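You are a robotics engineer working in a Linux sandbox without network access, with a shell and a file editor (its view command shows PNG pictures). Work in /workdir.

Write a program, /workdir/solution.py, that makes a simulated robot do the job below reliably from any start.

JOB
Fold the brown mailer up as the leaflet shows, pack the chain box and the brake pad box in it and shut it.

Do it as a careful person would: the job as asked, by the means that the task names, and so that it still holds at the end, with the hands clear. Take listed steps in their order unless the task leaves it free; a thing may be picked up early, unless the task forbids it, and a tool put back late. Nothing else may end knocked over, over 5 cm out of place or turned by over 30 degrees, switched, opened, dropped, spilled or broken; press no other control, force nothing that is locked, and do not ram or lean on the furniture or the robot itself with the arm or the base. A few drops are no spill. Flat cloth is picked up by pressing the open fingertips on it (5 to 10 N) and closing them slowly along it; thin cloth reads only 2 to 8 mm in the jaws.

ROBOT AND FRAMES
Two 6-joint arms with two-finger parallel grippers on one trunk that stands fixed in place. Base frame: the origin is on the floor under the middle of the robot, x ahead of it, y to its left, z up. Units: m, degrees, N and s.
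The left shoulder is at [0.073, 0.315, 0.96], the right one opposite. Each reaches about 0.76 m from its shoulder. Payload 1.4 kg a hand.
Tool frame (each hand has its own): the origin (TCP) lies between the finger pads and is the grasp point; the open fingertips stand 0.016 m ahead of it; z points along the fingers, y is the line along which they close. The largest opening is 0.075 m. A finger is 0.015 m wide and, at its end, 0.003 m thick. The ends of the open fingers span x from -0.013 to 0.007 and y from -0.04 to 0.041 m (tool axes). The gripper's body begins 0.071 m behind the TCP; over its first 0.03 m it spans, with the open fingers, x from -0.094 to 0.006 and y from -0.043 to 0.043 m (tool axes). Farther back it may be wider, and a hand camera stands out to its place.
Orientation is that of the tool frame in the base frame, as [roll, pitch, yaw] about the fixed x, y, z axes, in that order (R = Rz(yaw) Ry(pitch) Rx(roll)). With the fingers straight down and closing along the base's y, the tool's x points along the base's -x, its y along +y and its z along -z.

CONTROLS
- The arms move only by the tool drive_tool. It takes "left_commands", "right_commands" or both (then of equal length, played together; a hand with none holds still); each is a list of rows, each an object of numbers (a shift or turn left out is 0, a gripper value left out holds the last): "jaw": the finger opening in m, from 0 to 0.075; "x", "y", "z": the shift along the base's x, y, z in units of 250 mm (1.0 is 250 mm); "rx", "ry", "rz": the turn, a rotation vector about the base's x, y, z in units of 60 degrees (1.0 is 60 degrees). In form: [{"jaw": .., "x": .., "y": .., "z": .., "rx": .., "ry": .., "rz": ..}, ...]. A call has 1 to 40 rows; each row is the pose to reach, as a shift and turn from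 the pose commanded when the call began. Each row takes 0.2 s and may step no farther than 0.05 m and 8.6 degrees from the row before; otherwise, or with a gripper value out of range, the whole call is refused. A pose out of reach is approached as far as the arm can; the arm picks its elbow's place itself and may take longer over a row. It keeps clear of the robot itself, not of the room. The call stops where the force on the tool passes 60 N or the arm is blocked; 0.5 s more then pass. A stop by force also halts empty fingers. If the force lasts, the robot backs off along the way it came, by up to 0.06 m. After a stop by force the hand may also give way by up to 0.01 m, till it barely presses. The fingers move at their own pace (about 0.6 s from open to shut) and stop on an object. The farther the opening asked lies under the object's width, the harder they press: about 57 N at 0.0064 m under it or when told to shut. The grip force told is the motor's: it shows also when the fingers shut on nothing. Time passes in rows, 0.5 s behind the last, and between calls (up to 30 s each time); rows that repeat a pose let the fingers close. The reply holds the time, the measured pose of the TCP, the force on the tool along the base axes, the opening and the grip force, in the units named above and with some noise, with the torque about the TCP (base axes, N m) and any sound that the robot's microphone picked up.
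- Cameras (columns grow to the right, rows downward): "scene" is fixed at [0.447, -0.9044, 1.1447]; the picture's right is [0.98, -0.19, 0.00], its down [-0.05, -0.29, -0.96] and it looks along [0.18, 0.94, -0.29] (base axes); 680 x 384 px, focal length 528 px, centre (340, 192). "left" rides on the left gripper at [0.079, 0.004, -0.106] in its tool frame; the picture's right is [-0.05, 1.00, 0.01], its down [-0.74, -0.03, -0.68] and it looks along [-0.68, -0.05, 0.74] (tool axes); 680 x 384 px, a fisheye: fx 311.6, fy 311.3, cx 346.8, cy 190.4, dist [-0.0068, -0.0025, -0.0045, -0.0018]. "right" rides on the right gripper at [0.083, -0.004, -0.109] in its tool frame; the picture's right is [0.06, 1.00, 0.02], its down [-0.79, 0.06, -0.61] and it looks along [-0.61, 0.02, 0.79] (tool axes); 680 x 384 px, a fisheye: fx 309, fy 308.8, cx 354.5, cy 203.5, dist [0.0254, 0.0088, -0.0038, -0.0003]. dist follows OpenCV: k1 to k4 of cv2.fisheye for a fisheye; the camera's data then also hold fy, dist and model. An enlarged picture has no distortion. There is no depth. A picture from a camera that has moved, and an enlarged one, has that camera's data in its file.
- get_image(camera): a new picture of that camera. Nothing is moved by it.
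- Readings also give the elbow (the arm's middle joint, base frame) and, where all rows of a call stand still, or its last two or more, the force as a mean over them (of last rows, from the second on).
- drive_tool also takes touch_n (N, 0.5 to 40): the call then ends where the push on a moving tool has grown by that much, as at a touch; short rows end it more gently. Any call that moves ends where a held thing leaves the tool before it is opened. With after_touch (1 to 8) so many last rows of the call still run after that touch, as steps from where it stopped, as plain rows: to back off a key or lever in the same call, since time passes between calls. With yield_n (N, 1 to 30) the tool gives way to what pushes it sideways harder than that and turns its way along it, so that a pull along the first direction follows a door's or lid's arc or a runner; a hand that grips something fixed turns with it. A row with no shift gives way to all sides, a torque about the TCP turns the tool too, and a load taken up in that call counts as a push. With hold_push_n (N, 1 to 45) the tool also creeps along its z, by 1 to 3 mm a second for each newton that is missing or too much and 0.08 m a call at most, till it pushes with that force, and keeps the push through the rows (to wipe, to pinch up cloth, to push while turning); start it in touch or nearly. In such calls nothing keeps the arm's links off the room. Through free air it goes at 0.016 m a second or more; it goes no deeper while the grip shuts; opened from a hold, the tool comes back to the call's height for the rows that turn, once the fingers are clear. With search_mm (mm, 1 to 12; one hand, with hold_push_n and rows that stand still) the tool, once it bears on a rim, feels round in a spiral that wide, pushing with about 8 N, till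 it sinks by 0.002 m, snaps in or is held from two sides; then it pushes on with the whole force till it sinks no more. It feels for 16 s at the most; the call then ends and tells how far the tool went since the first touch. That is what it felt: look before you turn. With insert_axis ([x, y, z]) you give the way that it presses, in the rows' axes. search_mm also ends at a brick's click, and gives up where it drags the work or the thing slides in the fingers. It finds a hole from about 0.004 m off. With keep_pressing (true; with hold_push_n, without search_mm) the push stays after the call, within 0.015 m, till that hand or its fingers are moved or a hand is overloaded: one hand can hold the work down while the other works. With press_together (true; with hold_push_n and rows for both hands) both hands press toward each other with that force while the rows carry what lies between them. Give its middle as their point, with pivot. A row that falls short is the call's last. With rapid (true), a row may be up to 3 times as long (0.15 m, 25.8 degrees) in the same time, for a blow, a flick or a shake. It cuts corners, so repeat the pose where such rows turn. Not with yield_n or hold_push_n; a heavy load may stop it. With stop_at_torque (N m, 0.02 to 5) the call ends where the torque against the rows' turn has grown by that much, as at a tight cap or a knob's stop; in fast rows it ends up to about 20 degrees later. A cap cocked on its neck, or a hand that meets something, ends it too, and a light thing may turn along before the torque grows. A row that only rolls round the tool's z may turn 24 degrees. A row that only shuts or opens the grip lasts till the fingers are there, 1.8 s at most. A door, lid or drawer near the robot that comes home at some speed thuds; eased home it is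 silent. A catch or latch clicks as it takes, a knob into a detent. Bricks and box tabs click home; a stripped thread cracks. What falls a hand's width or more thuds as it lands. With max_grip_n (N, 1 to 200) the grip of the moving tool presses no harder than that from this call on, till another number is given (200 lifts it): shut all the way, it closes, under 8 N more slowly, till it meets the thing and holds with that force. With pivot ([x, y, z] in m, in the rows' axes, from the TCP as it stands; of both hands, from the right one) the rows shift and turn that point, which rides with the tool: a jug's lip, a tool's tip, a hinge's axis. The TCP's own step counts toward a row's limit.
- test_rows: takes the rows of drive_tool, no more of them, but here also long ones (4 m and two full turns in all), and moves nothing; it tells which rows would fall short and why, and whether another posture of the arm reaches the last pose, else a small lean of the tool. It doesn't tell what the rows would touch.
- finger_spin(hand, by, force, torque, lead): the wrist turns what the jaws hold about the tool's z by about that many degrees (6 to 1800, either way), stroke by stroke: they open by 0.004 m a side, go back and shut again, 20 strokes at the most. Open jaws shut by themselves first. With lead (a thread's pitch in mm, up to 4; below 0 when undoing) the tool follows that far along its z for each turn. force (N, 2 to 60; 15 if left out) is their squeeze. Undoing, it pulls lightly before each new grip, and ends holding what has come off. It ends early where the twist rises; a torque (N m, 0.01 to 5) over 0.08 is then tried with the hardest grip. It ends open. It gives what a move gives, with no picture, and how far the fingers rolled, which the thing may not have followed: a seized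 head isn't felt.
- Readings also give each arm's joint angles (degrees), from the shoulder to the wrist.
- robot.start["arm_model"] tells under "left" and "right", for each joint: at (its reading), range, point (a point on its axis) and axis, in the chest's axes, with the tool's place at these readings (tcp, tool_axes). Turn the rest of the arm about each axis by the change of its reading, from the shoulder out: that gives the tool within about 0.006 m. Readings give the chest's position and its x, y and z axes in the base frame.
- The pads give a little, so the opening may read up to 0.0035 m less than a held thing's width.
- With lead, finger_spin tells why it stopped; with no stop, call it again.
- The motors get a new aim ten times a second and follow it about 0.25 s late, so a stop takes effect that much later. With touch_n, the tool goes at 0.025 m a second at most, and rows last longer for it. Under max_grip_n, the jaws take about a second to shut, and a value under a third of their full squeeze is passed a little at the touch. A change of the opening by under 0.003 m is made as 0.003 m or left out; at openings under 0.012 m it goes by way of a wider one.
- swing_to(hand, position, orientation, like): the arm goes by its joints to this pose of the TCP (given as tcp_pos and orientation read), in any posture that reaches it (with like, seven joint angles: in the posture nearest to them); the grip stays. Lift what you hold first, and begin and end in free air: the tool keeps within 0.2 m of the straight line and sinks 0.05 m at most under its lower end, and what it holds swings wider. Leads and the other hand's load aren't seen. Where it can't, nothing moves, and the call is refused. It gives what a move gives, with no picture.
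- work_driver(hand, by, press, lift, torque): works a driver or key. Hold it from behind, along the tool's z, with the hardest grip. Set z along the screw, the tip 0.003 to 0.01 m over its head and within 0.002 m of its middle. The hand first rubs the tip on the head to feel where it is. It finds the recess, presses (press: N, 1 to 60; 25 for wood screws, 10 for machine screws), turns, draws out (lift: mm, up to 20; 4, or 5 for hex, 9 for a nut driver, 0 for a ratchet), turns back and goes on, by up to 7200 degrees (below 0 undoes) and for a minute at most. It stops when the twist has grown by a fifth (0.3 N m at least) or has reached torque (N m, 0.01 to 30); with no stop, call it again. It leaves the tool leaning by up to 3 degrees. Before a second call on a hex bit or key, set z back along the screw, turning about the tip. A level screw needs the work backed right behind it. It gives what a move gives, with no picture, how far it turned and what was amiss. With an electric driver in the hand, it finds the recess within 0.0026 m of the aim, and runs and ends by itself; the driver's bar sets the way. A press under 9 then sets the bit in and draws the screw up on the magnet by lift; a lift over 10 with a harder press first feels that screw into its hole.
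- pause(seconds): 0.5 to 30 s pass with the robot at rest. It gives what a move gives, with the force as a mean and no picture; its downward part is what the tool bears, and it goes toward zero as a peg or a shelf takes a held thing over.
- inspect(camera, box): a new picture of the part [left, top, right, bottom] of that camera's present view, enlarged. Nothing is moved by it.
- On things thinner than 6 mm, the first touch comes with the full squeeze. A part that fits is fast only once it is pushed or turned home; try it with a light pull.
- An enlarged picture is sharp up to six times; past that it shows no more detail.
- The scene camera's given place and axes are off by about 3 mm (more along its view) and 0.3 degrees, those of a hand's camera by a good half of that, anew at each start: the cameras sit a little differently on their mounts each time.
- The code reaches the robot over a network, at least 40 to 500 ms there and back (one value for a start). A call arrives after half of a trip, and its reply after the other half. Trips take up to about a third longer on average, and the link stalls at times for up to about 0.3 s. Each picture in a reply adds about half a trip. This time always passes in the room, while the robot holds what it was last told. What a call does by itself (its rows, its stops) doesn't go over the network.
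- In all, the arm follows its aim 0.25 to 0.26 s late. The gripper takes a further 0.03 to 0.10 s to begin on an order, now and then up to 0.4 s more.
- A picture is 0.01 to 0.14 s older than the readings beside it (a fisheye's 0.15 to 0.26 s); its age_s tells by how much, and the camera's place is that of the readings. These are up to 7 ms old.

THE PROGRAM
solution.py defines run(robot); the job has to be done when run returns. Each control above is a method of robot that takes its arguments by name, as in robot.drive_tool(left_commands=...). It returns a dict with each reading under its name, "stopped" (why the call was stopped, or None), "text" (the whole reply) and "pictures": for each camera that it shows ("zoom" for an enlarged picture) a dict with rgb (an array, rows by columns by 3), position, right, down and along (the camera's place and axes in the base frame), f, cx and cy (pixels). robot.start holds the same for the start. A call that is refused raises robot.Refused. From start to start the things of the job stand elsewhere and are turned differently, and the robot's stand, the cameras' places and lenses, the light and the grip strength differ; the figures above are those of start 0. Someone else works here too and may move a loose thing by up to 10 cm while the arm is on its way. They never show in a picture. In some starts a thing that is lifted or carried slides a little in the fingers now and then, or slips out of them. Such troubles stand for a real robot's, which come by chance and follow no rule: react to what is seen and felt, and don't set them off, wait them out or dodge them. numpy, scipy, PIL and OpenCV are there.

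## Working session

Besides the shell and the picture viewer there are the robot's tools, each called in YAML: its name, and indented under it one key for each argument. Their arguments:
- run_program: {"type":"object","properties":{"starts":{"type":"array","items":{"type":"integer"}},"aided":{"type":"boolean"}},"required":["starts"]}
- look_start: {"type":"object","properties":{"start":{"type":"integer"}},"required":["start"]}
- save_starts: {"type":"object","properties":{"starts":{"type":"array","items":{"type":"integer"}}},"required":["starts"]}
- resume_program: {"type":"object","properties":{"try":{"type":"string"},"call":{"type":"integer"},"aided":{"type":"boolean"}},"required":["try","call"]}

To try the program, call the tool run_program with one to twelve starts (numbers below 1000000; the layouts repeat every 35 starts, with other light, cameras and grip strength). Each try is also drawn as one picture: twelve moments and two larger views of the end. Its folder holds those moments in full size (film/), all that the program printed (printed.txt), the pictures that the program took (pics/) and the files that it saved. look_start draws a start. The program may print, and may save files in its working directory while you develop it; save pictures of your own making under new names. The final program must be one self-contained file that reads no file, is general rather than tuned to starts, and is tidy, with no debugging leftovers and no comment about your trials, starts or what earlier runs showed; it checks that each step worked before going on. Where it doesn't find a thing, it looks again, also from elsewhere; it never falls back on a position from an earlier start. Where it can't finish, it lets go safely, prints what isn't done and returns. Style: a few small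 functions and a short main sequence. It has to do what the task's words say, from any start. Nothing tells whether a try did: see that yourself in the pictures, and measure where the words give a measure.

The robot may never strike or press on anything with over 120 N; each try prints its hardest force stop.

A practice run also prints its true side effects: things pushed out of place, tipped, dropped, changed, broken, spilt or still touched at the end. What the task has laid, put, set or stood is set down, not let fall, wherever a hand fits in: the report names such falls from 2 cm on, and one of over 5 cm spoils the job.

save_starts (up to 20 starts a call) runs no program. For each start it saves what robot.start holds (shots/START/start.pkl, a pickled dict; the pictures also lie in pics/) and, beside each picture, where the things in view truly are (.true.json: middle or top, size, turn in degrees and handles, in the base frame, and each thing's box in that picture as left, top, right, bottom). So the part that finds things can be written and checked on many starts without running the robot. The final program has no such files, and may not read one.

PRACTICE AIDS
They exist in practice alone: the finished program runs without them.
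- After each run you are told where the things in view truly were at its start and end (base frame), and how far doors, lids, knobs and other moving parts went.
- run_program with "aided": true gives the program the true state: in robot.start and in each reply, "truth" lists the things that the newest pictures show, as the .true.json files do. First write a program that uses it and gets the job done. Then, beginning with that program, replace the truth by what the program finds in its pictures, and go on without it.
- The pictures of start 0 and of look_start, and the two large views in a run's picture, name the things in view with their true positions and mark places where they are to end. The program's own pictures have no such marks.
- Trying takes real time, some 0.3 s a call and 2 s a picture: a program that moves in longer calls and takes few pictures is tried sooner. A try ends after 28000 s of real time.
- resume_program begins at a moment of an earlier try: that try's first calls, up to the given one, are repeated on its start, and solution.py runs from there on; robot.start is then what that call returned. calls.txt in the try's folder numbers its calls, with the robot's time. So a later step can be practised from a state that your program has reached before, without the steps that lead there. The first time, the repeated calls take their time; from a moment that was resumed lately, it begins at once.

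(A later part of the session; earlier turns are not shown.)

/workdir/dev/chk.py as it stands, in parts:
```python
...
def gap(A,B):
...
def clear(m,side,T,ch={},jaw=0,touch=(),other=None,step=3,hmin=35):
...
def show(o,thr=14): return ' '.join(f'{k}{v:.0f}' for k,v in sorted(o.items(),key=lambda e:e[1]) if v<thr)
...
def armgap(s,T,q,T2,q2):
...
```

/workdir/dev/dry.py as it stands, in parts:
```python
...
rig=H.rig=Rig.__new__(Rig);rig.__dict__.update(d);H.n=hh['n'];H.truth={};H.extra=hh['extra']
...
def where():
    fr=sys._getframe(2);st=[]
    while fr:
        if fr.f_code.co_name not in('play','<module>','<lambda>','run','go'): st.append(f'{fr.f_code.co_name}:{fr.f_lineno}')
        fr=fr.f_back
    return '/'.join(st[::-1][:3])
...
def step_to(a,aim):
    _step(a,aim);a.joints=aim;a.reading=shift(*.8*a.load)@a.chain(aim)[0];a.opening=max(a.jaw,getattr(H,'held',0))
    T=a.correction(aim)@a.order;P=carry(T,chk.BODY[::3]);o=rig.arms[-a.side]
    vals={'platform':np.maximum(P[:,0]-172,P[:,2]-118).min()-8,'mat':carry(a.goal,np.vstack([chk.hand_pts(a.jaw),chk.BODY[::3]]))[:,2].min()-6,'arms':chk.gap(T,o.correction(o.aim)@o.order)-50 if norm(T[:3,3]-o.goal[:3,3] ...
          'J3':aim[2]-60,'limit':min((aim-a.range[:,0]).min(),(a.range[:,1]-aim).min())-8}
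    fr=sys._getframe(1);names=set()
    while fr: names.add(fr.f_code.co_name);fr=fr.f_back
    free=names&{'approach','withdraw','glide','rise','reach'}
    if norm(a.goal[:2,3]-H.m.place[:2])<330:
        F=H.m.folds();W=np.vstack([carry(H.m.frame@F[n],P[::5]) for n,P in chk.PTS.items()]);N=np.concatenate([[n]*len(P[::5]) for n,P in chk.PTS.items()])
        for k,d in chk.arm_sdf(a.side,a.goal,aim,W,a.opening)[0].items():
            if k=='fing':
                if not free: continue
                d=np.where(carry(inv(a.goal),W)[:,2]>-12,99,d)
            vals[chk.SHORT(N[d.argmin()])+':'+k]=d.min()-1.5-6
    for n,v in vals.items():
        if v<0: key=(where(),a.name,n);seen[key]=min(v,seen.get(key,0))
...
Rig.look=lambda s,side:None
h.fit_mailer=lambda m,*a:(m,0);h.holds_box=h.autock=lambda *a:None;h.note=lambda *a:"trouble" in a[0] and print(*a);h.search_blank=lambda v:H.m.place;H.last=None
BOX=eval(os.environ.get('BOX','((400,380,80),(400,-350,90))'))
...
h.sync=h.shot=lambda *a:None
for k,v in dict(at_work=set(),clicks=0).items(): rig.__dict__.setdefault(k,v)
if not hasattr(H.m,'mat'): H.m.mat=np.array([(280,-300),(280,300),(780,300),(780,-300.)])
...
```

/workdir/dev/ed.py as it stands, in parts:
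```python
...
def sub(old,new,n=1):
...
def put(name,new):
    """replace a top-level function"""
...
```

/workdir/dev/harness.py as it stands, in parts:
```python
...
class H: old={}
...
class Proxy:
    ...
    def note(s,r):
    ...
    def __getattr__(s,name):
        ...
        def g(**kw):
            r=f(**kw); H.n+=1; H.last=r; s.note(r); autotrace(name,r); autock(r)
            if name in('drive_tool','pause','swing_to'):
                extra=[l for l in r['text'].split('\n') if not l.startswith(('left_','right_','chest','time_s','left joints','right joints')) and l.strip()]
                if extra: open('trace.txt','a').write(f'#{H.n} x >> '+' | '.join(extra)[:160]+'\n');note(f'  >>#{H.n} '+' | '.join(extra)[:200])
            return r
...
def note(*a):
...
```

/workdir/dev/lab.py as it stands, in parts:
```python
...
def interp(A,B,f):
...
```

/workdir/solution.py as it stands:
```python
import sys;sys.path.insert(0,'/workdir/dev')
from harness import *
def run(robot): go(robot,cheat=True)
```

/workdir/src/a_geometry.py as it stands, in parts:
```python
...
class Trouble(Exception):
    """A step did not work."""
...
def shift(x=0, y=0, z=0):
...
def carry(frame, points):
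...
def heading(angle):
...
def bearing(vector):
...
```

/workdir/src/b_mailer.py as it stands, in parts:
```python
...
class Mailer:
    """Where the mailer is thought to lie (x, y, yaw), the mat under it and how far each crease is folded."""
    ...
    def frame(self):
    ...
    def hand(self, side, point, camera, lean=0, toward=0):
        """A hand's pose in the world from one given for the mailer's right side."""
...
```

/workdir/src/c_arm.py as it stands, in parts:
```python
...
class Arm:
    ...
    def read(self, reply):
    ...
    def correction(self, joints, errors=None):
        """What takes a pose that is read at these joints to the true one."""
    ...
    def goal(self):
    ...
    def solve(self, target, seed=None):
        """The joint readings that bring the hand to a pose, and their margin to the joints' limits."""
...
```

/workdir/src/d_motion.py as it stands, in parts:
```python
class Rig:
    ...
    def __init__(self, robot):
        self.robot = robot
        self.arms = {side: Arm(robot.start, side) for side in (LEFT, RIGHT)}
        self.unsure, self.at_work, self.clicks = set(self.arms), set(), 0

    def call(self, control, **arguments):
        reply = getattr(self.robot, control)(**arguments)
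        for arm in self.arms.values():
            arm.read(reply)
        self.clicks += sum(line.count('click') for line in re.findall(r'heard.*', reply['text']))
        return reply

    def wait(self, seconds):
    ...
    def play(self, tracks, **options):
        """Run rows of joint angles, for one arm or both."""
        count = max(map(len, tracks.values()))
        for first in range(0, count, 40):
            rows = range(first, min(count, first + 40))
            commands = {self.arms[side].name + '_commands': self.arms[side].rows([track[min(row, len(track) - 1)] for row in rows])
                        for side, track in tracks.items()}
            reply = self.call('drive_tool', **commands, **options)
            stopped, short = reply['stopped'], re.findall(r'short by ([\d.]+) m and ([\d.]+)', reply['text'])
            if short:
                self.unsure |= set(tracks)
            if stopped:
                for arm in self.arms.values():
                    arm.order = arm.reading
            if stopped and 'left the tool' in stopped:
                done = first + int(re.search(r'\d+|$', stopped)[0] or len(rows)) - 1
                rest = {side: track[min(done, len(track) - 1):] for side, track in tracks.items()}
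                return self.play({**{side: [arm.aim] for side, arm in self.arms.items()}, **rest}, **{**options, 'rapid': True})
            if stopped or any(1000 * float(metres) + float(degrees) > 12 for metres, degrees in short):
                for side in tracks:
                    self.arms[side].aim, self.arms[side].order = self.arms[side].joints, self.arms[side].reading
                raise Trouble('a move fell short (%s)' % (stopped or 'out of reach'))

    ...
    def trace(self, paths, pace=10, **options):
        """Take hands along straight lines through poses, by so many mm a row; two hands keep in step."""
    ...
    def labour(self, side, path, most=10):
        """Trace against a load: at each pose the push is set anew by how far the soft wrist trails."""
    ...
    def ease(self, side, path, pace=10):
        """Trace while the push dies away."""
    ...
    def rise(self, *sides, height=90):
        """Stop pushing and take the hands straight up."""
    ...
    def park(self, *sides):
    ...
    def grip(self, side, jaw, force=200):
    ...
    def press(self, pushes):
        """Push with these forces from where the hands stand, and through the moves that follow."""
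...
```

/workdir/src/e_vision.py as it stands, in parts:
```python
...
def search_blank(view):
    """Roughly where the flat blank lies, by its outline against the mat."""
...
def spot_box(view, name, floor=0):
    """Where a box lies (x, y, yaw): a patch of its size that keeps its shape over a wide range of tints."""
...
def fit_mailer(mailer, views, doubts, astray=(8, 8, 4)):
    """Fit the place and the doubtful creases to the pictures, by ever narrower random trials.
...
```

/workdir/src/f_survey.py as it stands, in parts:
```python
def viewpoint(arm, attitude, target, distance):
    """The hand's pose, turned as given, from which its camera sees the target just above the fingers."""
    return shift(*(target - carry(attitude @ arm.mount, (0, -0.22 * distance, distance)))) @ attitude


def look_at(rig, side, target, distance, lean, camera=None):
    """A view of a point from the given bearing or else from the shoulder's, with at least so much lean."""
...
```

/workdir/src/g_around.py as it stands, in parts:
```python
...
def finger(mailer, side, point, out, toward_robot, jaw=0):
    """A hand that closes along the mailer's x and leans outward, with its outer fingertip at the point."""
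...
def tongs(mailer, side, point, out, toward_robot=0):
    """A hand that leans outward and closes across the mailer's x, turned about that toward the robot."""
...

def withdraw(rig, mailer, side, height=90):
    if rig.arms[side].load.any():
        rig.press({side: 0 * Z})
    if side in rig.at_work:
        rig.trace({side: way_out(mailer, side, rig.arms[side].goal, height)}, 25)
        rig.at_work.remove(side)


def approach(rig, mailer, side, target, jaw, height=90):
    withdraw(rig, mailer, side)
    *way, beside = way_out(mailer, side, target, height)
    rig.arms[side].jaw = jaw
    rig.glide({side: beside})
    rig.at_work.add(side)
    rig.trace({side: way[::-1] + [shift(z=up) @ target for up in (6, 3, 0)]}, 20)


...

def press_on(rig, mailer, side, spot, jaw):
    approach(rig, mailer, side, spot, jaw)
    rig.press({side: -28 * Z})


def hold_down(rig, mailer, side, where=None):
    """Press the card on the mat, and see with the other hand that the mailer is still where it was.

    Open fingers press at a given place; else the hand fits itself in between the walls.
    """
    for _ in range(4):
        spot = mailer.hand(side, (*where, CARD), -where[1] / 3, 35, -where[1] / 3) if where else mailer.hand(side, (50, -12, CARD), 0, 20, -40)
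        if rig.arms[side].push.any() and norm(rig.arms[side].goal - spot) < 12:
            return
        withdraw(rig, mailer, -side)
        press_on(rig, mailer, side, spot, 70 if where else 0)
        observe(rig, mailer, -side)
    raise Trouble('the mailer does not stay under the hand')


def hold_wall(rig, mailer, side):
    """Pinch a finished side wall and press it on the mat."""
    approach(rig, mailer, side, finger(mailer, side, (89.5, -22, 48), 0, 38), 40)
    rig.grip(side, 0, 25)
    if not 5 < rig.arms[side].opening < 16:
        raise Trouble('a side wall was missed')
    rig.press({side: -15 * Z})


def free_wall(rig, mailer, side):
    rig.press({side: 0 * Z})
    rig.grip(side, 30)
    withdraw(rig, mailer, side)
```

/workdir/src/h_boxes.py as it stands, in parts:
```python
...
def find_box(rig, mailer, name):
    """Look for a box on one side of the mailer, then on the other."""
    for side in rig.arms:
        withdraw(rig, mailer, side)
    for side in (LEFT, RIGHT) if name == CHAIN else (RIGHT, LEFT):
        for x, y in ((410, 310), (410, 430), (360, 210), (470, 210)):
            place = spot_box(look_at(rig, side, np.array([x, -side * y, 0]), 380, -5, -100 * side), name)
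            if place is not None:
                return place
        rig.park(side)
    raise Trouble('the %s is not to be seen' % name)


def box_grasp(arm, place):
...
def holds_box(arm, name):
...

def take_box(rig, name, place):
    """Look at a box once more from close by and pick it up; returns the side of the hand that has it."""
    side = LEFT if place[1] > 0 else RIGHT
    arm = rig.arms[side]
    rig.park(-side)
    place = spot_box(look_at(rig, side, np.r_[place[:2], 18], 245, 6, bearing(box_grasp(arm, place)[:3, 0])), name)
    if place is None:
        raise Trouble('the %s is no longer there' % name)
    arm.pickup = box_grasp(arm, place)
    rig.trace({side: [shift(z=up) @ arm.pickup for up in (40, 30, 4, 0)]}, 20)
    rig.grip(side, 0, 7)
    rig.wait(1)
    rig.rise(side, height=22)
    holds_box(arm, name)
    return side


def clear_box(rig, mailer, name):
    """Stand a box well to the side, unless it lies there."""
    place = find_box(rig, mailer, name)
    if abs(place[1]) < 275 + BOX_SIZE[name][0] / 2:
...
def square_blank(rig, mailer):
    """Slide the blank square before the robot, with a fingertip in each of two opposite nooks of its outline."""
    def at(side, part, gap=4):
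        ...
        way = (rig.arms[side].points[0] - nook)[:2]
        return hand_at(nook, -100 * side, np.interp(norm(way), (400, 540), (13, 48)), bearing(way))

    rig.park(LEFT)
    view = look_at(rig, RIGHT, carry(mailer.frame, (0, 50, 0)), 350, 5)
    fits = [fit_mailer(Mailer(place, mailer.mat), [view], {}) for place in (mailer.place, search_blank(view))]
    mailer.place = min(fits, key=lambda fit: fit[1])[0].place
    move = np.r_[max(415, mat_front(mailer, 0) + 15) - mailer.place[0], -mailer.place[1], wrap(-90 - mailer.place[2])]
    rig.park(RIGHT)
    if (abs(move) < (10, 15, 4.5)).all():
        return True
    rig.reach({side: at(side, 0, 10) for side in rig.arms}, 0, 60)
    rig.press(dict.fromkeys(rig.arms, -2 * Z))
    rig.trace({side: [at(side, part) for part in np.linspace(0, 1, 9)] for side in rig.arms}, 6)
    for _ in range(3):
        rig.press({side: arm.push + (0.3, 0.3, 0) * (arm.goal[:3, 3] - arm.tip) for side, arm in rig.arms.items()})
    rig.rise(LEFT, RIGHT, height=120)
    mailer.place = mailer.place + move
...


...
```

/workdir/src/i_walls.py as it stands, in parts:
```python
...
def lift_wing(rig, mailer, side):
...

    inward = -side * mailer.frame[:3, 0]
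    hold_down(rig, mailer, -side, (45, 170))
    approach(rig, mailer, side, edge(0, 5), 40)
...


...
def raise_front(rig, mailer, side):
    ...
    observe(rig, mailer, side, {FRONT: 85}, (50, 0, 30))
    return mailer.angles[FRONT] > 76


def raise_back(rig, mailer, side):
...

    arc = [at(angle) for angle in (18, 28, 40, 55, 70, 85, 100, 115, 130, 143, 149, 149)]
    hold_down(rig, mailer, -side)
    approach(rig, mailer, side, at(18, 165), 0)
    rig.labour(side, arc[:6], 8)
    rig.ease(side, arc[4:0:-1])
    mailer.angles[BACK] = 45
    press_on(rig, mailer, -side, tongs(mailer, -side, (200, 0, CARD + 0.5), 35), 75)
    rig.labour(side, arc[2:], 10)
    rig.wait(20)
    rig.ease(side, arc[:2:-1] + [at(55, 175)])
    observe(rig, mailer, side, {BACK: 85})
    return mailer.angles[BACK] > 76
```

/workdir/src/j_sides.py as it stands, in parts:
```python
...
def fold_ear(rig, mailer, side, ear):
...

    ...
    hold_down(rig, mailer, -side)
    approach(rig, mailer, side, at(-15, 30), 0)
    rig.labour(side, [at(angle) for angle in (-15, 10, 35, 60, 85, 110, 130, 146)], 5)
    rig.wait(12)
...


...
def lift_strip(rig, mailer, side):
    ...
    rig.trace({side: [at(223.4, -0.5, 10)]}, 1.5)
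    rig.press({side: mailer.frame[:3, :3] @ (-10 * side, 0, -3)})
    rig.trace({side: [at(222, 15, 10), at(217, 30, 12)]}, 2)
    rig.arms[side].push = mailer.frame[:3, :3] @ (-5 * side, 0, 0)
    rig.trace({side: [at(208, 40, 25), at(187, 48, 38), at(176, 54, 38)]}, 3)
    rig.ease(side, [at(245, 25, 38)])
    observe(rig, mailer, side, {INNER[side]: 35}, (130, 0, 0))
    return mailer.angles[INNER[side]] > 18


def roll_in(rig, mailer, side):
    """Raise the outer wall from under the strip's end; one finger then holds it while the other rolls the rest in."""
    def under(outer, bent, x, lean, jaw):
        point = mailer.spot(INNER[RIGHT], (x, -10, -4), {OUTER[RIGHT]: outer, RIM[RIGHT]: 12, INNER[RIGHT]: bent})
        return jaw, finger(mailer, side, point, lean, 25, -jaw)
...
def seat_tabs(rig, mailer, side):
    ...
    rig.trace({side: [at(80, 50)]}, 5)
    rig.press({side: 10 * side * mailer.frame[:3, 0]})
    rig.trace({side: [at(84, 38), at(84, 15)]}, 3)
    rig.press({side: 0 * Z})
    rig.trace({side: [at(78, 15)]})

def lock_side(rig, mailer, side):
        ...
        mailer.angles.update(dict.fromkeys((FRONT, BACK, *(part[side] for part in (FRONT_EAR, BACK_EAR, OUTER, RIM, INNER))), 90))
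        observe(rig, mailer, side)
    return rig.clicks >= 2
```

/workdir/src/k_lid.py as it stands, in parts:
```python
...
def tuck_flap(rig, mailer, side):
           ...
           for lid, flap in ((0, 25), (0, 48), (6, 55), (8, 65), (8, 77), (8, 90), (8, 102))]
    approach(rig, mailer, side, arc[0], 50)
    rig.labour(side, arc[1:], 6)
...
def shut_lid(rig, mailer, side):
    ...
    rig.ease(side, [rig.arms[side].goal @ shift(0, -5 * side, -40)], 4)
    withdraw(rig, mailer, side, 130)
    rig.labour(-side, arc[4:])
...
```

```bash
cd /workdir/dev; cat >> chk.py <<'E'
def cem(f,lo,hi,n=60,it=10,seed=0):
    r=np.random.default_rng(seed);lo,hi=np.array(lo,float),np.array(hi,float);G=r.uniform(lo,hi,(3*n,len(lo)));R=[]
    for _ in range(it):
        for g in G.round():
            o=f(*g);R.append((min(o.values()),g,o))
        R.sort(key=lambda r:-r[0]);B=np.array([x[1] for x in R[:12]]);G=r.multivariate_normal(B.mean(0),1.5*np.cov(B.T)+.5*np.eye(len(lo)),n).clip(lo,hi)
    print(R[0][1],round(R[0][0]),show(R[0][2],R[0][0]+10))
E
cat > /tmp/a.py <<'E'
from chk import *
A={**dict.fromkeys(PANELS,0),FRONT:87,BACK:88,WING[1]:18,**{e[s]:87 for e in(FRONT_EAR,BACK_EAR) for s in(1,-1)}}
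Ms=[Mailer(p,None,A) for p in((425,0,-86),(410,0,-94))]
def work(m,s,sl=25,o=-8): 
    W=[finger(m,s,(96,-10,28),0,sl,16),finger(m,s,(80,-12,50),o,sl,-30),finger(m,s,(80,-12,15),o,sl,-30)]
    return [(T,ARMS[s].solve(T)[0]) for T in W]
def f(x,y,cam,lean,tw):
    o={}
    for m,wk in zip(Ms,WK):
        T=m.hand(1,(x,y,3),cam,lean,tw);q,mg=ARMS[1].solve(T)
        c=clear(m,1,T,{},0,(FLOOR,OUTER[1]),step=5);c['arms']=min(armgap(1,T,q,*w)[0] for w in wk)
        for k,v in c.items(): o[k]=min(v,o.get(k,99))
    return o
for sl,o in((25,-8),(25,-4)):
    WK=[work(m,-1,sl,o) for m in Ms]
    for seed in (0,1): cem(f,(20,-40,-180,0,-110),(84,45,90,50,10),seed=seed)
E
time python - < /tmp/a.py
```

```text
[ 46.  14. -26.  37. -41.] -1 fw:body-1 rfe:fing2
[ 32.  42.  -5.  45. -42.] 2 rfe:body2 rbe:fing5
[ 20.  42.  -4.  42. -41.] 8 bw:fing8 arms9 l:body10 tf:j511
[ 55.  -5. -94.  29. -73.] 3 rfe:body3 rfe:fing3 tf:j512
real	0m31.367s
user	0m31.499s
sys	0m0.048s
```

```bash
cd /workdir/dev; python - <<'E'
s=open('/tmp/a.py').read()
s=s.replace("W=[finger(m,s,(96,-10,28),0,sl,16),finger(m,s,(80,-12,50),o,sl,-30),finger(m,s,(80,-12,15),o,sl,-30)]","W=[finger(m,s,(96,-10,28),o,sl,16),finger(m,s,(96,-10,44),o,sl,29)]").replace("((25,-8),(25,-4))","((25,0),(25,5))")
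s+='''    for g in ((50,-12,0,20,-40),(45,0,0,25,-40),(40,10,-10,30,-42),(35,20,-10,33,-42)): print(g,show(f(*g),18))
'''
exec(s)
E
```

```text
[ 41.  38.  -3.  36. -47.] 10 rbe:fing10 tf:j510 rfe:body10 arms15
[ 32.  41.  -0.  39. -45.] 9 bw:fing9 rfe:body10 tf:j514 arms17
(50, -12, 0, 20, -40) arms-9 fw:body5 fw:fing8 tf:j515
(45, 0, 0, 25, -40) fw:body-1 arms-1 rfe:fing10 tf:j514
(40, 10, -10, 30, -42) fw:body-2 arms5 tf:j511 rfe:fing14
(35, 20, -10, 33, -42) fw:body4 arms8 tf:j58 rbe:fing16
[ 58.   4. -89.  31. -91.] 6 rw:body6 fw:fing9 arms12 tf:j515
[ 25.  35.   7.  36. -41.] 12 fw:body12 tf:j512 bw:fing14
(50, -12, 0, 20, -40) fw:body5 fw:fing8 arms10 tf:j515
(45, 0, 0, 25, -40) fw:body-1 rfe:fing10 tf:j514
(40, 10, -10, 30, -42) fw:body-2 tf:j511 rfe:fing14
(35, 20, -10, 33, -42) fw:body4 tf:j58 rbe:fing16
```

```bash
cd /workdir/dev; python - <<'E'
from ed import *
put('observe','''
def observe(rig, mailer, side, expected={}, middle=(65, 25, 30)):
    """See where the mailer lies and how its loose creases stand; expected holds those that were just worked."""
    views = []
    doubts = {**{name: 4 for name, angle in mailer.angles.items() if angle % 90}, **dict.fromkeys(expected, 10)}
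    withdraw(rig, mailer, side)
    for camera in (100, 135, 170):
        views.append(look_at(rig, side, carry(mailer.frame, np.multiply(middle, (side, 1, 1))), 330, 10, -camera * side))
        for moves, astray in (([0], (8, 8, 4)), ([60 * heading(angle) for angle in range(0, 360, 60)], (30, 30, 12))):
            fits = [fit_mailer(Mailer(mailer.place + move, mailer.mat, {**mailer.angles, **angles}), views, doubts, astray)
                    for move in moves for angles in [expected, {}][:1 + bool(expected)]]
            fitted, share = max(fits, key=lambda fit: fit[1])
            if share > 0.42:
                mailer.place, mailer.angles = fitted.place, fitted.angles
                return
    raise Trouble('the mailer does not look as it should')
''')
put('hold_down','''
def hold_down(rig, mailer, side, where=None):
    """Press the mailer on the mat, and see with the other hand that it is still where it was.

    Open fingers press at a given place; else the hand pinches its side wall or, before that stands, presses the floor.
    """
    for _ in range(4):
        if where:
            spot, jaw = mailer.hand(side, (*where, CARD), -where[1] / 3, 35, -where[1] / 3), 70
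        elif mailer.angles[INNER[side]] == 90:
            spot, jaw = finger(mailer, side, (89.5, -22, 48), 0, 38), None
        else:
            spot, jaw = mailer.hand(side, (38, 28, CARD), 0, 34, -45), 0
        if rig.arms[side].push.any() and norm(rig.arms[side].goal - spot) < 10:
            return
        withdraw(rig, mailer, -side)
        pinch_wall(rig, mailer, side, spot) if jaw is None else press_on(rig, mailer, side, spot, jaw)
        observe(rig, mailer, -side)
    raise Trouble('the mailer does not stay under the hand')
''')
put('hold_wall','''
def pinch_wall(rig, mailer, side, spot):
    approach(rig, mailer, side, spot, 40)
    rig.grip(side, 0, 25)
    if not 5 < rig.arms[side].opening < 16:
        raise Trouble('a side wall was missed')
    rig.press({side: -15 * Z})
''')
put('free_wall','''
def push_against(rig, mailer, side, outward, down=0):
    """Push along the mailer's x with one hand, while the holding hand pushes back."""
    push = outward * side * mailer.frame[:3, 0]
    rig.press({side: push - down * Z, -side: rig.arms[-side].push * Z - push / 2})
''')
sub("""    if side in rig.at_work:
        rig.trace({side: way_out""","""    if side in rig.at_work:
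        if rig.arms[side].opening > rig.arms[side].jaw + 5:
            rig.grip(side, 30)
        rig.trace({side: way_out""")
sub("""    observe(rig, mailer, side)
    hold_wall(rig, mailer, -side)
""","""    hold_down(rig, mailer, -side)
""")
sub("""    withdraw(rig, mailer, side)
    free_wall(rig, mailer, -side)
""","""    withdraw(rig, mailer, side)
    withdraw(rig, mailer, -side)
""")
sub("rig.press({side: mailer.frame[:3, :3] @ (-10 * side, 0, -3)})","push_against(rig, mailer, side, -9, 3)")
sub("""    rig.arms[side].push = mailer.frame[:3, :3] @ (-5 * side, 0, 0)
""","""    rig.arms[side].push = -5 * side * mailer.frame[:3, 0]
""")
sub("""    rig.ease(side, [at(245, 25, 38)])
""","""    rig.ease(side, [at(245, 25, 38)])
    push_against(rig, mailer, side, 0)
""")
sub("rig.press({side: 10 * side * mailer.frame[:3, 0]})","push_against(rig, mailer, side, 10)")
sub("""    rig.press({side: 0 * Z})
    rig.trace({side: [at(78, 15)]})""","""    push_against(rig, mailer, side, 0)
    rig.trace({side: [at(78, 15)]})""")
sub("""    roll_in(rig, mailer, side)
    for _""","""    roll_in(rig, mailer, side)
    if mailer.angles[INNER[-side]] != 90:
        press_on(rig, mailer, -side, tongs(mailer, -side, (122, 0, CARD), 42), 70)
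    for _""")
sub("approach(rig, mailer, side, at(-15, 30), 0)","approach(rig, mailer, side, at(-28, 35), 0)")
sub("(-15, 10, 35, 60, 85, 110, 130, 146)","(-28, -10, 10, 35, 60, 85, 110, 130, 146)")
sub("""    arc = [at(angle) for angle in (18, 28, 40, 55, 70, 85, 100, 115, 130, 143, 149, 149)]
    hold_down(rig, mailer, -side)
    approach(rig, mailer, side, at(18, 165), 0)
    rig.labour(side, arc[:6], 8)
    rig.ease(side, arc[4:0:-1])
    mailer.angles[BACK] = 45
    press_on(rig, mailer, -side, tongs(mailer, -side, (200, 0, CARD + 0.5), 35), 75)
    rig.labour(side, arc[2:], 10)
""","""    arc = [at(angle) for angle in (18, 28, 40, 55, 70, 85, 100, 115, 130, 143, 148, 148)]
    if mailer.angles[BACK] < 35:
        withdraw(rig, mailer, side)
        press_on(rig, mailer, -side, mailer.hand(-side, (50, -12, CARD), 0, 20, -40), 0)
        observe(rig, mailer, side)
        approach(rig, mailer, side, at(18, 165), 0)
        rig.labour(side, arc[:6], 8)
        rig.ease(side, arc[4:0:-1] + [at(28, 175)])
        observe(rig, mailer, side, {BACK: 42})
    hold_down(rig, mailer, -side, (195, 0))
    approach(rig, mailer, side, at(28, 175), 0)
    rig.labour(side, arc[1:], 10)
""")
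sub("return mailer.angles[BACK] > 76","return mailer.angles[BACK] > 82.5")
sub("return mailer.angles[FRONT] > 76","return mailer.angles[FRONT] > 80")
# stops
sub("""                for side in tracks:
                    self.arms[side].aim, self.arms[side].order = self.arms[side].joints, self.arms[side].reading
""","""                for arm in self.arms.values():
                    if stopped or arm.side in tracks:
                        arm.aim, arm.order, arm.push, arm.load = arm.joints, arm.reading, 0 * Z, 0 * Z
                self.unsure |= set(self.arms)
""")
# drag
sub("np.interp(norm(way), (400, 540), (13, 48))","np.interp(norm(way), (330, 400, 540), (-4, 13, 48))")
sub("""    rig.press(dict.fromkeys(rig.arms, -2 * Z))
    rig.trace({side: [at(side, part) for part in np.linspace(0, 1, 9)] for side in rig.arms}, 6)
    for _ in range(3):
        rig.press({side: arm.push + (0.3, 0.3, 0) * (arm.goal[:3, 3] - arm.tip) for side, arm in rig.arms.items()})
""","""    for part in (*np.linspace(0, 1, 3 + int(norm(move * (1, 1, 3)) / 8)), 1, 1):
        for arm in rig.arms.values():
            lag = (arm.goal - arm.hand)[:3, 3] * (1, 1, 0)
            arm.push = 0.3 * lag + (0.2 * norm(lag) - 2) * Z  # a fingertip that sticks on the mat digs itself in
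        rig.trace({side: [at(side, part)] for side in rig.arms}, 6)
""")
sub("""    fits = [fit_mailer(Mailer(place, mailer.mat), [view], {}) for place in (mailer.place, search_blank(view))]
    mailer.place = min(fits""","""    fits = [fit_mailer(Mailer(place, mailer.mat), [view], {}) for place in (mailer.place, search_blank(view))]
    mailer.place = max(fits""")
# box
sub("def viewpoint(arm, attitude, target, distance):","def viewpoint(arm, attitude, target, distance):")
sub("(0, -0.22 * distance, distance)","(0, -min(0.22 * distance, 0.55 * (distance - 150)), distance)")
sub("sees the target just above the fingers.","sees the target beyond the fingertips.")
put('take_box','''
def take_box(rig, name, place):
    """Close in on a box, looking again on the way, and pick it up; returns the side of the hand that has it."""
    side = LEFT if place[1] > 0 else RIGHT
    arm = rig.arms[side]
    rig.park(-side)
    for distance in (260, 185):
        place = spot_box(look_at(rig, side, np.r_[place[:2], 18], distance, 6, bearing(box_grasp(arm, place)[:3, 0])), name)
        if place is None:
            raise Trouble('the %s is no longer there' % name)
    arm.pickup = box_grasp(arm, place)
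    rig.trace({side: [shift(z=up) @ arm.pickup for up in (26, 4, 0)]}, 20)
    if arm.tip[2] > arm.pickup[2, 3] + 6:
        raise Trouble('a finger came down on the %s' % name)
    rig.grip(side, 0, 7)
    rig.wait(1)
    rig.rise(side, height=22)
    holds_box(arm, name)
    return side
''')
s=open('dry.py').read()
s=s.replace("'arms':chk.gap(T,o.correction(o.aim)@o.order)-50 if norm(T[:3,3]-o.goal[:3,3])<330 else 99,","'arms':chk.gap(T,o.correction(o.aim)@o.order)-50 if norm(T[:3,3]-o.goal[:3,3])<330 else 99,'motors':chk.armgap(a.side,a.goal,aim,o.goal,o.aim)[0]-8,")
s=s.replace("'run','go')","'run','go','attempt','logged')").replace("lambda m,*a:(m,0)","lambda m,*a:(m,1)")
open('dry.py','w').write(s)
s=open('harness.py').read()
s=s.replace("'right joints'))","'right joints','stops so far'))").replace("""note(f'  >>#{H.n} '+' | '.join(extra)[:200])""","""note(f'  >>#{H.n} '+' | '.join(extra)[:200].replace('leant on something, up to','leant').replace('out of reach, approached as far as the arm can','OOR'))""")
open('harness.py','w').write(s)
E
BOX="((400,380,80),(400,-350,90))" python dry.py 070_start31/92
```

```text
reached S23 @554
square_blank:81 l lfe:fing-6
square_blank:86 r motors-6
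square_blank:86 l motors-4
raise_front:64 l fl:fing-9
raise_back:87 r rw:body-6
raise_back:90 l fw:fing-11
raise_back:92 r rw:body-18
fold_ear:12 l fl:fing-3
lock_side:97 r arms-23 rw:fing-14
lock_side:100 r rw:body-7
square_walls:26 r rw:fing-17 rw:body-10
lock_side:95 r rw:body-8
pack_box:94 l low:fing-7
pack_box:99 l tf:j5-3
pack_box:100 l tf:j5-3
fold_wing:19 r row:fing-7
fold_wing:19 l low:fing-7
fold_flap:32 r rw:body-12
fold_flap:34 r rw:body-9
shut_lid:58 r tf:body-16
shut_lid:68 l l:fing-14 tf:fing-3
calls 554
```

```bash
cd /workdir/dev; python - <<'E'
from ed import *
sub("def withdraw(rig, mailer, side, height=90):","def withdraw(rig, mailer, side):")
sub("""rig.arms[side].goal, height)}, 25)
        rig.at_work.remove(side)""","""rig.arms[side].goal, rig.came_in.pop(side))}, 25)""")
sub("if side in rig.at_work:","if side in rig.came_in:")
sub("rig.at_work.add(side)","rig.came_in[side] = height")
sub("self.unsure, self.at_work, self.clicks = set(self.arms), set(), 0","self.unsure, self.came_in, self.clicks = set(self.arms), {}, 0")
sub("withdraw(rig, mailer, side, 130)","withdraw(rig, mailer, side)")
sub("approach(rig, mailer, side, arc[0], 50)","approach(rig, mailer, side, arc[0], 50, 130)")
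sub("""def press_on(rig, mailer, side, spot, jaw):
    approach(rig, mailer, side, spot, jaw)""","""def press_on(rig, mailer, side, spot, jaw, height=90):
    approach(rig, mailer, side, spot, jaw, height)""")
sub("(122, 0, CARD), 42), 70)","(122, -5, CARD), 42), 60, 15)")
s=open('dry.py').read().replace("at_work=set()","came_in={}");open('dry.py','w').write(s)
E
THR=8 python dry.py 070_start31/92
```

```text
reached S23 @554
raise_front:64 l fl:fing-9
raise_back:90 l fw:fing-11
raise_back:92 r rw:body-18
lock_side:97 r arms-23
square_walls:26 r rw:fing-13
fold_flap:32 r rw:body-12
fold_flap:34 r rw:body-9
shut_lid:58 r tf:body-16
shut_lid:68 l l:fing-14
calls 554
```

```bash
cd /workdir/dev; python - <<'E'
from ed import *
sub("(38, 28, CARD), 0, 34, -45), 0","(44, 28, CARD), 0, 33, -46), 0")
sub("""        press_on(rig, mailer, -side, tongs(mailer, -side, (122, -5, CARD), 42), 60, 15)""","""        rig.press({-side: 0 * Z})
        rig.trace({-side: [rig.arms[-side].goal @ shift(z=-90)]}, 20)
        press_on(rig, mailer, -side, tongs(mailer, -side, (122, -5, CARD), 42), 60, 15)""")
E
THR=5 python dry.py 070_start31/92
```

```text
reached S23 @555
square_blank:81 l lfe:fing-6
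square_blank:86 r motors-6
raise_front:64 l fl:fing-9
raise_back:87 r rw:body-6
raise_back:90 l fw:fing-11
raise_back:92 r rw:body-18
lock_side:97 r arms-16
lock_side:98 r arms-12
square_walls:26 r rw:fing-13 rw:body-5
lock_side:95 r rw:body-8
lock_side:102 r rw:body-7
pack_box:94 l low:fing-7
fold_wing:19 r row:fing-7
fold_wing:19 l low:fing-7
fold_flap:32 r rw:body-12
fold_flap:34 r rw:body-9
shut_lid:58 r tf:body-16
shut_lid:68 l l:fing-14
calls 555
```

```bash
cd /workdir; sed -i 's/cheat=True/cheat=False,tries=3/' solution.py; cat solution.py
```

```text
import sys;sys.path.insert(0,'/workdir/dev')
from harness import *
def run(robot): go(robot,cheat=False,tries=3)
```

run_program:
  starts: [31,0,7,10]
  aided: true

```text
start 31: the program ran to its end; ended at 1132 s after 538 calls; force stops 0; side effects: wm box right side is still touched; picture: runs/071_start31/film.png
truly, at the start (base frame, m): brown mailer middle [0.4, -0.008, 0.734], turned -179.0 degrees; chain box middle [0.373, 0.236, 0.742], turned -19.0 degrees; brown mailer inside top [0.4, -0.012, 0.736], turned -179.0 degrees; brake pad box middle [0.348, -0.402, 0.74], turned 125.0 degrees; brown mailer lid middle [0.404, -0.177, 0.734], turned to -0.0 degrees (shut 90.0, open 0.0); brown mailer right lid wing middle [0.298, -0.18, 0.734], turned to 0.0 degrees (shut 90.0, open 0.0); brown mailer back wall middle [0.402, -0.094, 0.734], turned to -0.0 degrees (shut 90.0, open 0.0); brown mailer tuck flap middle [0.405, -0.257, 0.734], turned to -0.0 degrees (shut 90.0, open 0.0); brown mailer right back ear middle [0.288, -0.094, 0.734], turned to 0.0 degrees (shut 90.0, open 0.0); brown mailer left lid wing middle [0.509, -0.175, 0.734], turned to 0.0 degrees (shut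 90.0, open 0.0); brown mailer left back ear middle [0.516, -0.09, 0.734], turned to 0.0 degrees (shut 90.0, open 0.0); brown mailer right outer wall middle [0.275, -0.01, 0.734], turned to -0.0 degrees (shut 90.0, open 0.0); brown mailer right wall top middle [0.24, -0.011, 0.734], turned to -0.0 degrees (shut 90.0, open 0.0); brown mailer right inner wall middle [0.206, -0.012, 0.734], turned to -0.0 degrees (shut 90.0, open 0.0); brown mailer left outer wall middle [0.525, -0.005, 0.734], turned to -0.0 degrees (shut 90.0, open 0.0); brown mailer front wall middle [0.398, 0.077, 0.734], turned to 0.0 degrees (shut 90.0, open 0.0)
truly, at the end (base frame, m): brown mailer middle [0.44, -0.007, 0.734], turned -81.0 degrees; chain box middle [0.343, 0.361, 0.742], turned -90.0 degrees; brown mailer inside top [0.444, -0.007, 0.736], turned -81.0 degrees; brake pad box middle [0.348, -0.402, 0.74], turned 125.0 degrees; brown mailer right outer wall middle [0.459, -0.131, 0.734], turned to -0.0 degrees (shut 90.0, open 0.0); brown mailer right wall top middle [0.464, -0.166, 0.734], turned to 0.5 degrees (shut 90.0, open 0.0); brown mailer right front ear middle [0.417, -0.104, 0.769], turned to 85.5 degrees (shut 90.0, open 0.0); brown mailer right back ear middle [0.487, -0.095, 0.766], turned to 81.7 degrees (shut 90.0, open 0.0); brown mailer right inner wall middle [0.469, -0.199, 0.735], turned to 0.4 degrees (shut 90.0, open 0.0); brown mailer left inner wall middle [0.414, 0.166, 0.774], turned to 53.8 degrees (shut 90.0, open 0.0); brown mailer left lid wing middle [0.488, 0.106, 0.849], turned to 0.1 degrees (shut 90.0, open 0.0); brown mailer right lid wing middle [0.513, -0.102, 0.85], turned to 18.1 degrees (shut 90.0, open 0.0); brown mailer left wall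 top middle [0.416, 0.15, 0.745], turned to 2.8 degrees (shut 90.0, open 0.0); brown mailer front wall middle [0.38, -0.017, 0.765], turned to 76.9 degrees (shut 90.0, open 0.0); brown mailer left front ear middle [0.388, 0.081, 0.769], turned to 77.9 degrees (shut 90.0, open 0.0); brown mailer back wall middle [0.497, 0.001, 0.766], turned to 84.2 degrees (shut 90.0, open 0.0)
truly, parts that move: brown mailer lid turns from 90 (shut) to 0 (open) degrees: -0 at the start, -0.2 to 14.2 on the way, 1.1 at the end; brown mailer right lid wing turns from 90 (shut) to 0 (open) degrees: 0 at the start, 0 to 42.4 on the way, 18.1 at the end; brown mailer back wall turns from 90 (shut) to 0 (open) degrees: -0 at the start, -0 to 146.3 on the way, 84.2 at the end; brown mailer tuck flap turns from 90 (shut) to 0 (open) degrees: -0 at the start, -0 to 0.1 on the way, 0.1 at the end; brown mailer right back ear turns from 90 (shut) to 0 (open) degrees: 0 at the start, -23.3 to 137.6 on the way, 81.7 at the end; brown mailer left lid wing turns from 90 (shut) to 0 (open) degrees: 0 at the start, 0 to 0.1 on the way, 0.1 at the end; brown mailer left back ear turns from 90 (shut) to 0 (open) degrees: 0 at the start, -23.3 to 141.9 on the way, 84.4 at the end; brown mailer right outer wall turns from 90 (shut) to 0 (open) degrees: -0 at the start, -0.4 to 0.8 on the way, -0 at the end
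FAILED S13 locking the left inner wall @538

start 0: the program ran to its end; ended at 1117 s after 543 calls; force stops 0; side effects: wm box right side is still touched; picture: runs/071_start0/film.png
truly, at the start (base frame, m): brown mailer middle [0.47, 0.157, 0.738], turned -68.0 degrees; chain box middle [0.553, 0.412, 0.746], turned -140.0 degrees; brown mailer inside top [0.474, 0.158, 0.739], turned -68.0 degrees; brake pad box middle [0.516, -0.217, 0.746], turned 149.0 degrees; brown mailer left inner wall middle [0.397, 0.337, 0.738], turned to 0.0 degrees (shut 90.0, open 0.0); brown mailer left wall top middle [0.41, 0.305, 0.738], turned to 0.0 degrees (shut 90.0, open 0.0); brown mailer left outer wall middle [0.423, 0.273, 0.738], turned to -0.0 degrees (shut 90.0, open 0.0); brown mailer left front ear middle [0.349, 0.23, 0.738], turned to -0.0 degrees (shut 90.0, open 0.0); brown mailer left back ear middle [0.505, 0.294, 0.738], turned to 0.0 degrees (shut 90.0, open 0.0)
truly, at the end (base frame, m): brown mailer middle [0.433, 0.003, 0.738], turned -81.0 degrees; chain box middle [0.553, 0.412, 0.746], turned -140.0 degrees; brown mailer inside top [0.437, 0.004, 0.74], turned -81.0 degrees; brake pad box middle [0.472, -0.34, 0.746], turned -90.0 degrees; brown mailer right outer wall middle [0.452, -0.12, 0.738], turned to -0.0 degrees (shut 90.0, open 0.0); brown mailer right wall top middle [0.458, -0.155, 0.738], turned to 0.3 degrees (shut 90.0, open 0.0); brown mailer right front ear middle [0.409, -0.094, 0.773], turned to 84.0 degrees (shut 90.0, open 0.0); brown mailer right back ear middle [0.481, -0.083, 0.771], turned to 82.7 degrees (shut 90.0, open 0.0); brown mailer right inner wall middle [0.463, -0.189, 0.738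], turned to -0.0 degrees (shut 90.0, open 0.0); brown mailer left inner wall middle [0.405, 0.178, 0.771], turned to 53.7 degrees (shut 90.0, open 0.0); brown mailer left lid wing middle [0.482, 0.118, 0.853], turned to 0.0 degrees (shut 90.0, open 0.0); brown mailer right lid wing middle [0.508, -0.09, 0.854], turned to 17.6 degrees (shut 90.0, open 0.0); brown mailer front wall middle [0.372, -0.007, 0.768], turned to 75.4 degrees (shut 90.0, open 0.0); brown mailer left front ear middle [0.379, 0.091, 0.773], turned to 76.2 degrees (shut 90.0, open 0.0); brown mailer left wall top middle [0.407, 0.161, 0.743], turned to 4.0 degrees (shut 90.0, open 0.0); brown mailer back wall middle [0.49, 0.012, 0.769], turned to 83.2 degrees (shut 90.0, open 0.0)
truly, parts that move: brown mailer left inner wall turns from 90 (shut) to 0 (open) degrees: 0 at the start, 0 to 116.8 on the way, 53.7 at the end; brown mailer left wall top turns from 90 (shut) to 0 (open) degrees: 0 at the start, -0.3 to 15.8 on the way, 4 at the end; brown mailer left outer wall turns from 90 (shut) to 0 (open) degrees: -0 at the start, -0 to 21 on the way, 3.9 at the end; brown mailer left front ear turns from 90 (shut) to 0 (open) degrees: -0 at the start, -8.2 to 143.4 on the way, 76.2 at the end; brown mailer left back ear turns from 90 (shut) to 0 (open) degrees: 0 at the start, -20.3 to 141.1 on the way, 84 at the end; brown mailer front wall turns from 90 (shut) to 0 (open) degrees: 0 at the start, -0.4 to 138.9 on the way, 75.4 at the end; brown mailer right front ear turns from 90 (shut) to 0 (open) degrees: -0 at the start, -8.2 to 141.4 on the way, 84 at the end; brown mailer right outer wall turns from 90 (shut) to 0 (open) degrees: -0 at the start, -0.1 to 0.8 on the way, -0 at the end
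FAILED S13 locking the left inner wall @543

start 7: the program ran to its end; ended at 681 s after 319 calls; force stops 0; side effects: none; picture: runs/071_start7/film.png
truly, at the start (base frame, m): brown mailer middle [0.392, -0.135, 0.734], turned -43.0 degrees; chain box middle [0.402, 0.237, 0.742], turned -143.0 degrees; brown mailer inside top [0.394, -0.133, 0.735], turned -43.0 degrees; brake pad box middle [0.435, -0.438, 0.741], turned 167.0 degrees; brown mailer left inner wall middle [0.25, -0.002, 0.734], turned to -0.0 degrees (shut 90.0, open 0.0); brown mailer left wall top middle [0.275, -0.026, 0.734], turned to -0.0 degrees (shut 90.0, open 0.0); brown mailer left outer wall middle [0.301, -0.05, 0.734], turned to -0.0 degrees (shut 90.0, open 0.0); brown mailer left back ear middle [0.367, 0.004, 0.734], turned to 0.0 degrees (shut 90.0, open 0.0); brown mailer left lid wing middle [0.431, 0.06, 0.734], turned to 0.0 degrees (shut 90.0, open 0.0); brown mailer left front ear middle [0.251, -0.119, 0.734], turned to -0.0 degrees (shut 90.0, open 0.0); brown mailer back wall middle [0.45, -0.073, 0.734], turned to -0.0 degrees (shut 90.0, open 0.0); brown mailer lid middle [0.508, -0.012, 0.734], turned to -0.0 degrees (shut 90.0, open 0.0); brown mailer front wall middle [0.333, -0.197, 0.734], turned to 0.0 degrees (shut 90.0, open 0.0); brown mailer tuck flap middle [0.563, 0.046, 0.734], turned to -0.0 degrees (shut 90.0, open 0.0); brown mailer right back ear middle [0.532, -0.152, 0.734], turned to 0.0 degrees (shut 90.0, open 0.0); brown mailer right front ear middle [0.417, -0.275, 0.734], turned to -0.0 degrees (shut 90.0, open 0.0)
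truly, at the end (base frame, m): brown mailer middle [0.395, -0.013, 0.734], turned -95.0 degrees; chain box middle [0.41, 0.359, 0.742], turned 90.0 degrees; brown mailer inside top [0.399, -0.013, 0.735], turned -95.0 degrees; brake pad box middle [0.435, -0.438, 0.741], turned 167.0 degrees; brown mailer tuck flap middle [0.448, -0.017, 0.929], turned to 0.0 degrees (shut 90.0, open 0.0); brown mailer left lid wing middle [0.46, 0.087, 0.849], turned to 0.3 degrees (shut 90.0, open 0.0); brown mailer right lid wing middle [0.436, -0.121, 0.849], turned to 14.4 degrees (shut 90.0, open 0.0); brown mailer lid middle [0.451, -0.018, 0.849], turned to 5.9 degrees (shut 90.0, open 0.0); brown mailer left inner wall middle [0.412, 0.181, 0.734], turned to 0.0 degrees (shut 90.0, open 0.0); brown mailer left wall top middle [0.409, 0.146, 0.734], turned to -0.1 degrees (shut 90.0, open 0.0); brown mailer left front ear middle [0.341, 0.106, 0.762], turned to -1.1 degrees (shut 90.0, open 0.0); brown mailer left back ear middle [0.465, 0.095, 0.764], turned to -9.1 degrees (shut 90.0, open 0.0); brown mailer left outer wall middle [0.406, 0.112, 0.734], turned to 0.0 degrees (shut 90.0, open 0.0); brown mailer front wall middle [0.331, -0.007, 0.763], turned to 70.1 degrees (shut 90.0, open 0.0); brown mailer back wall middle [0.451, -0.018, 0.766], turned to 86.4 degrees (shut 90.0, open 0.0); brown mailer right front ear middle [0.321, -0.121, 0.762], turned to -1.4 degrees (shut 90.0, open 0.0)
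truly, parts that move: brown mailer left inner wall turns from 90 (shut) to 0 (open) degrees: -0 at the start, -0 to 3.7 on the way, 0 at the end; brown mailer left wall top turns from 90 (shut) to 0 (open) degrees: -0 at the start, -0.3 to 3.8 on the way, -0.1 at the end; brown mailer left outer wall turns from 90 (shut) to 0 (open) degrees: -0 at the start, -0 to 2.6 on the way, 0 at the end; brown mailer left back ear turns from 90 (shut) to 0 (open) degrees: 0 at the start, -21.5 to 0.3 on the way, -9.1 at the end; brown mailer left lid wing turns from 90 (shut) to 0 (open) degrees: 0 at the start, 0 to 0.3 on the way, 0.3 at the end; brown mailer left front ear turns from 90 (shut) to 0 (open) degrees: -0 at the start, -10.6 to 0.4 on the way, -1.1 at the end; brown mailer back wall turns from 90 (shut) to 0 (open) degrees: -0 at the start, -0 to 145.8 on the way, 86.4 at the end; brown mailer lid turns from 90 (shut) to 0 (open) degrees: -0 at the start, -0.1 to 17.7 on the way, 5.9 at the end
FAILED S6 raising the back wall @319

start 10: the program ran to its end; ended at 234 s after 178 calls; force stops 0; side effects: none; picture: runs/071_start10/film.png
truly, at the start (base frame, m): brown mailer middle [0.331, 0.026, 0.742], turned -104.0 degrees; chain box middle [0.27, 0.413, 0.75], turned -180.0 degrees; brown mailer inside top [0.335, 0.025, 0.743], turned -104.0 degrees; brake pad box middle [0.413, -0.234, 0.749], turned 34.0 degrees; brown mailer left inner wall middle [0.379, 0.214, 0.742], turned to 0.0 degrees (shut 90.0, open 0.0); brown mailer left wall top middle [0.371, 0.181, 0.742], turned to 0.0 degrees (shut 90.0, open 0.0); brown mailer left front ear middle [0.278, 0.157, 0.742], turned to -0.0 degrees (shut 90.0, open 0.0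); brown mailer left outer wall middle [0.362, 0.147, 0.742], turned to -0.0 degrees (shut 90.0, open 0.0); brown mailer left back ear middle [0.441, 0.115, 0.742], turned to 0.0 degrees (shut 90.0, open 0.0); brown mailer right front ear middle [0.222, -0.063, 0.742], turned to -0.0 degrees (shut 90.0, open 0.0); brown mailer right outer wall middle [0.3, -0.095, 0.742], turned to -0.0 degrees (shut 90.0, open 0.0); brown mailer right wall top middle [0.292, -0.129, 0.742], turned to 0.0 degrees (shut 90.0, open 0.0); brown mailer right inner wall middle [0.283, -0.162, 0.742], turned to 0.0 degrees (shut 90.0, open 0.0); brown mailer front wall middle [0.249, 0.047, 0.742], turned to 0.0 degrees (shut 90.0, open 0.0); brown mailer right back ear middle [0.385, -0.105, 0.742], turned to 0.0 degrees (shut 90.0, open 0.0); brown mailer back wall middle [0.414, 0.005, 0.742], turned to -0.0 degrees (shut 90.0, open 0.0)
truly, at the end (base frame, m): brown mailer middle [0.412, -0.004, 0.742], turned -94.0 degrees; chain box middle [0.27, 0.413, 0.75], turned -180.0 degrees; brown mailer inside top [0.416, -0.004, 0.743], turned -94.0 degrees; brake pad box middle [0.344, -0.333, 0.749], turned 90.0 degrees; brown mailer right back ear middle [0.487, -0.124, 0.742], turned to -0.0 degrees (shut 90.0, open 0.0); brown mailer left front ear middle [0.336, 0.116, 0.742], turned to 0.0 degrees (shut 90.0, open 0.0); brown mailer left wall top middle [0.423, 0.155, 0.742], turned to 0.1 degrees (shut 90.0, open 0.0); brown mailer left outer wall middle [0.421, 0.121, 0.742], turned to 0.0 degrees (shut 90.0, open 0.0); brown mailer right outer wall middle [0.402, -0.129, 0.742], turned to 0.0 degrees (shut 90.0, open 0.0); brown mailer left inner wall middle [0.426, 0.19, 0.742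], turned to 0.0 degrees (shut 90.0, open 0.0); brown mailer right wall top middle [0.4, -0.163, 0.742], turned to 0.2 degrees (shut 90.0, open 0.0); brown mailer right inner wall middle [0.397, -0.198, 0.742], turned to 0.2 degrees (shut 90.0, open 0.0); brown mailer right lid wing middle [0.573, -0.121, 0.742], turned to 0.1 degrees (shut 90.0, open 0.0); brown mailer back wall middle [0.497, -0.01, 0.742], turned to -0.0 degrees (shut 90.0, open 0.0); brown mailer left back ear middle [0.504, 0.103, 0.742], turned to 0.1 degrees (shut 90.0, open 0.0); brown mailer front wall middle [0.327, 0.002, 0.742], turned to 0.0 degrees (shut 90.0, open 0.0)
truly, parts that move: brown mailer left inner wall turns from 90 (shut) to 0 (open) degrees: 0 at the start, 0 to 0 on the way, 0 at the end; brown mailer left wall top turns from 90 (shut) to 0 (open) degrees: 0 at the start, 0 to 0.1 on the way, 0.1 at the end; brown mailer left front ear turns from 90 (shut) to 0 (open) degrees: -0 at the start, -0 to 0.6 on the way, 0 at the end; brown mailer left outer wall turns from 90 (shut) to 0 (open) degrees: -0 at the start, -0 to 0.1 on the way, 0 at the end; brown mailer left back ear turns from 90 (shut) to 0 (open) degrees: 0 at the start, 0 to 0.1 on the way, 0.1 at the end; brown mailer right front ear turns from 90 (shut) to 0 (open) degrees: -0 at the start, -0 to 0.1 on the way, 0.1 at the end; brown mailer right outer wall turns from 90 (shut) to 0 (open) degrees: -0 at the start, -0 to 0.1 on the way, 0 at the end; brown mailer right wall top turns from 90 (shut) to 0 (open) degrees: 0 at the start, 0 to 0.3 on the way, 0.2 at the end
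FAILED S2 laying the blank square @178 laying the blank square failed: it did not come out right
```

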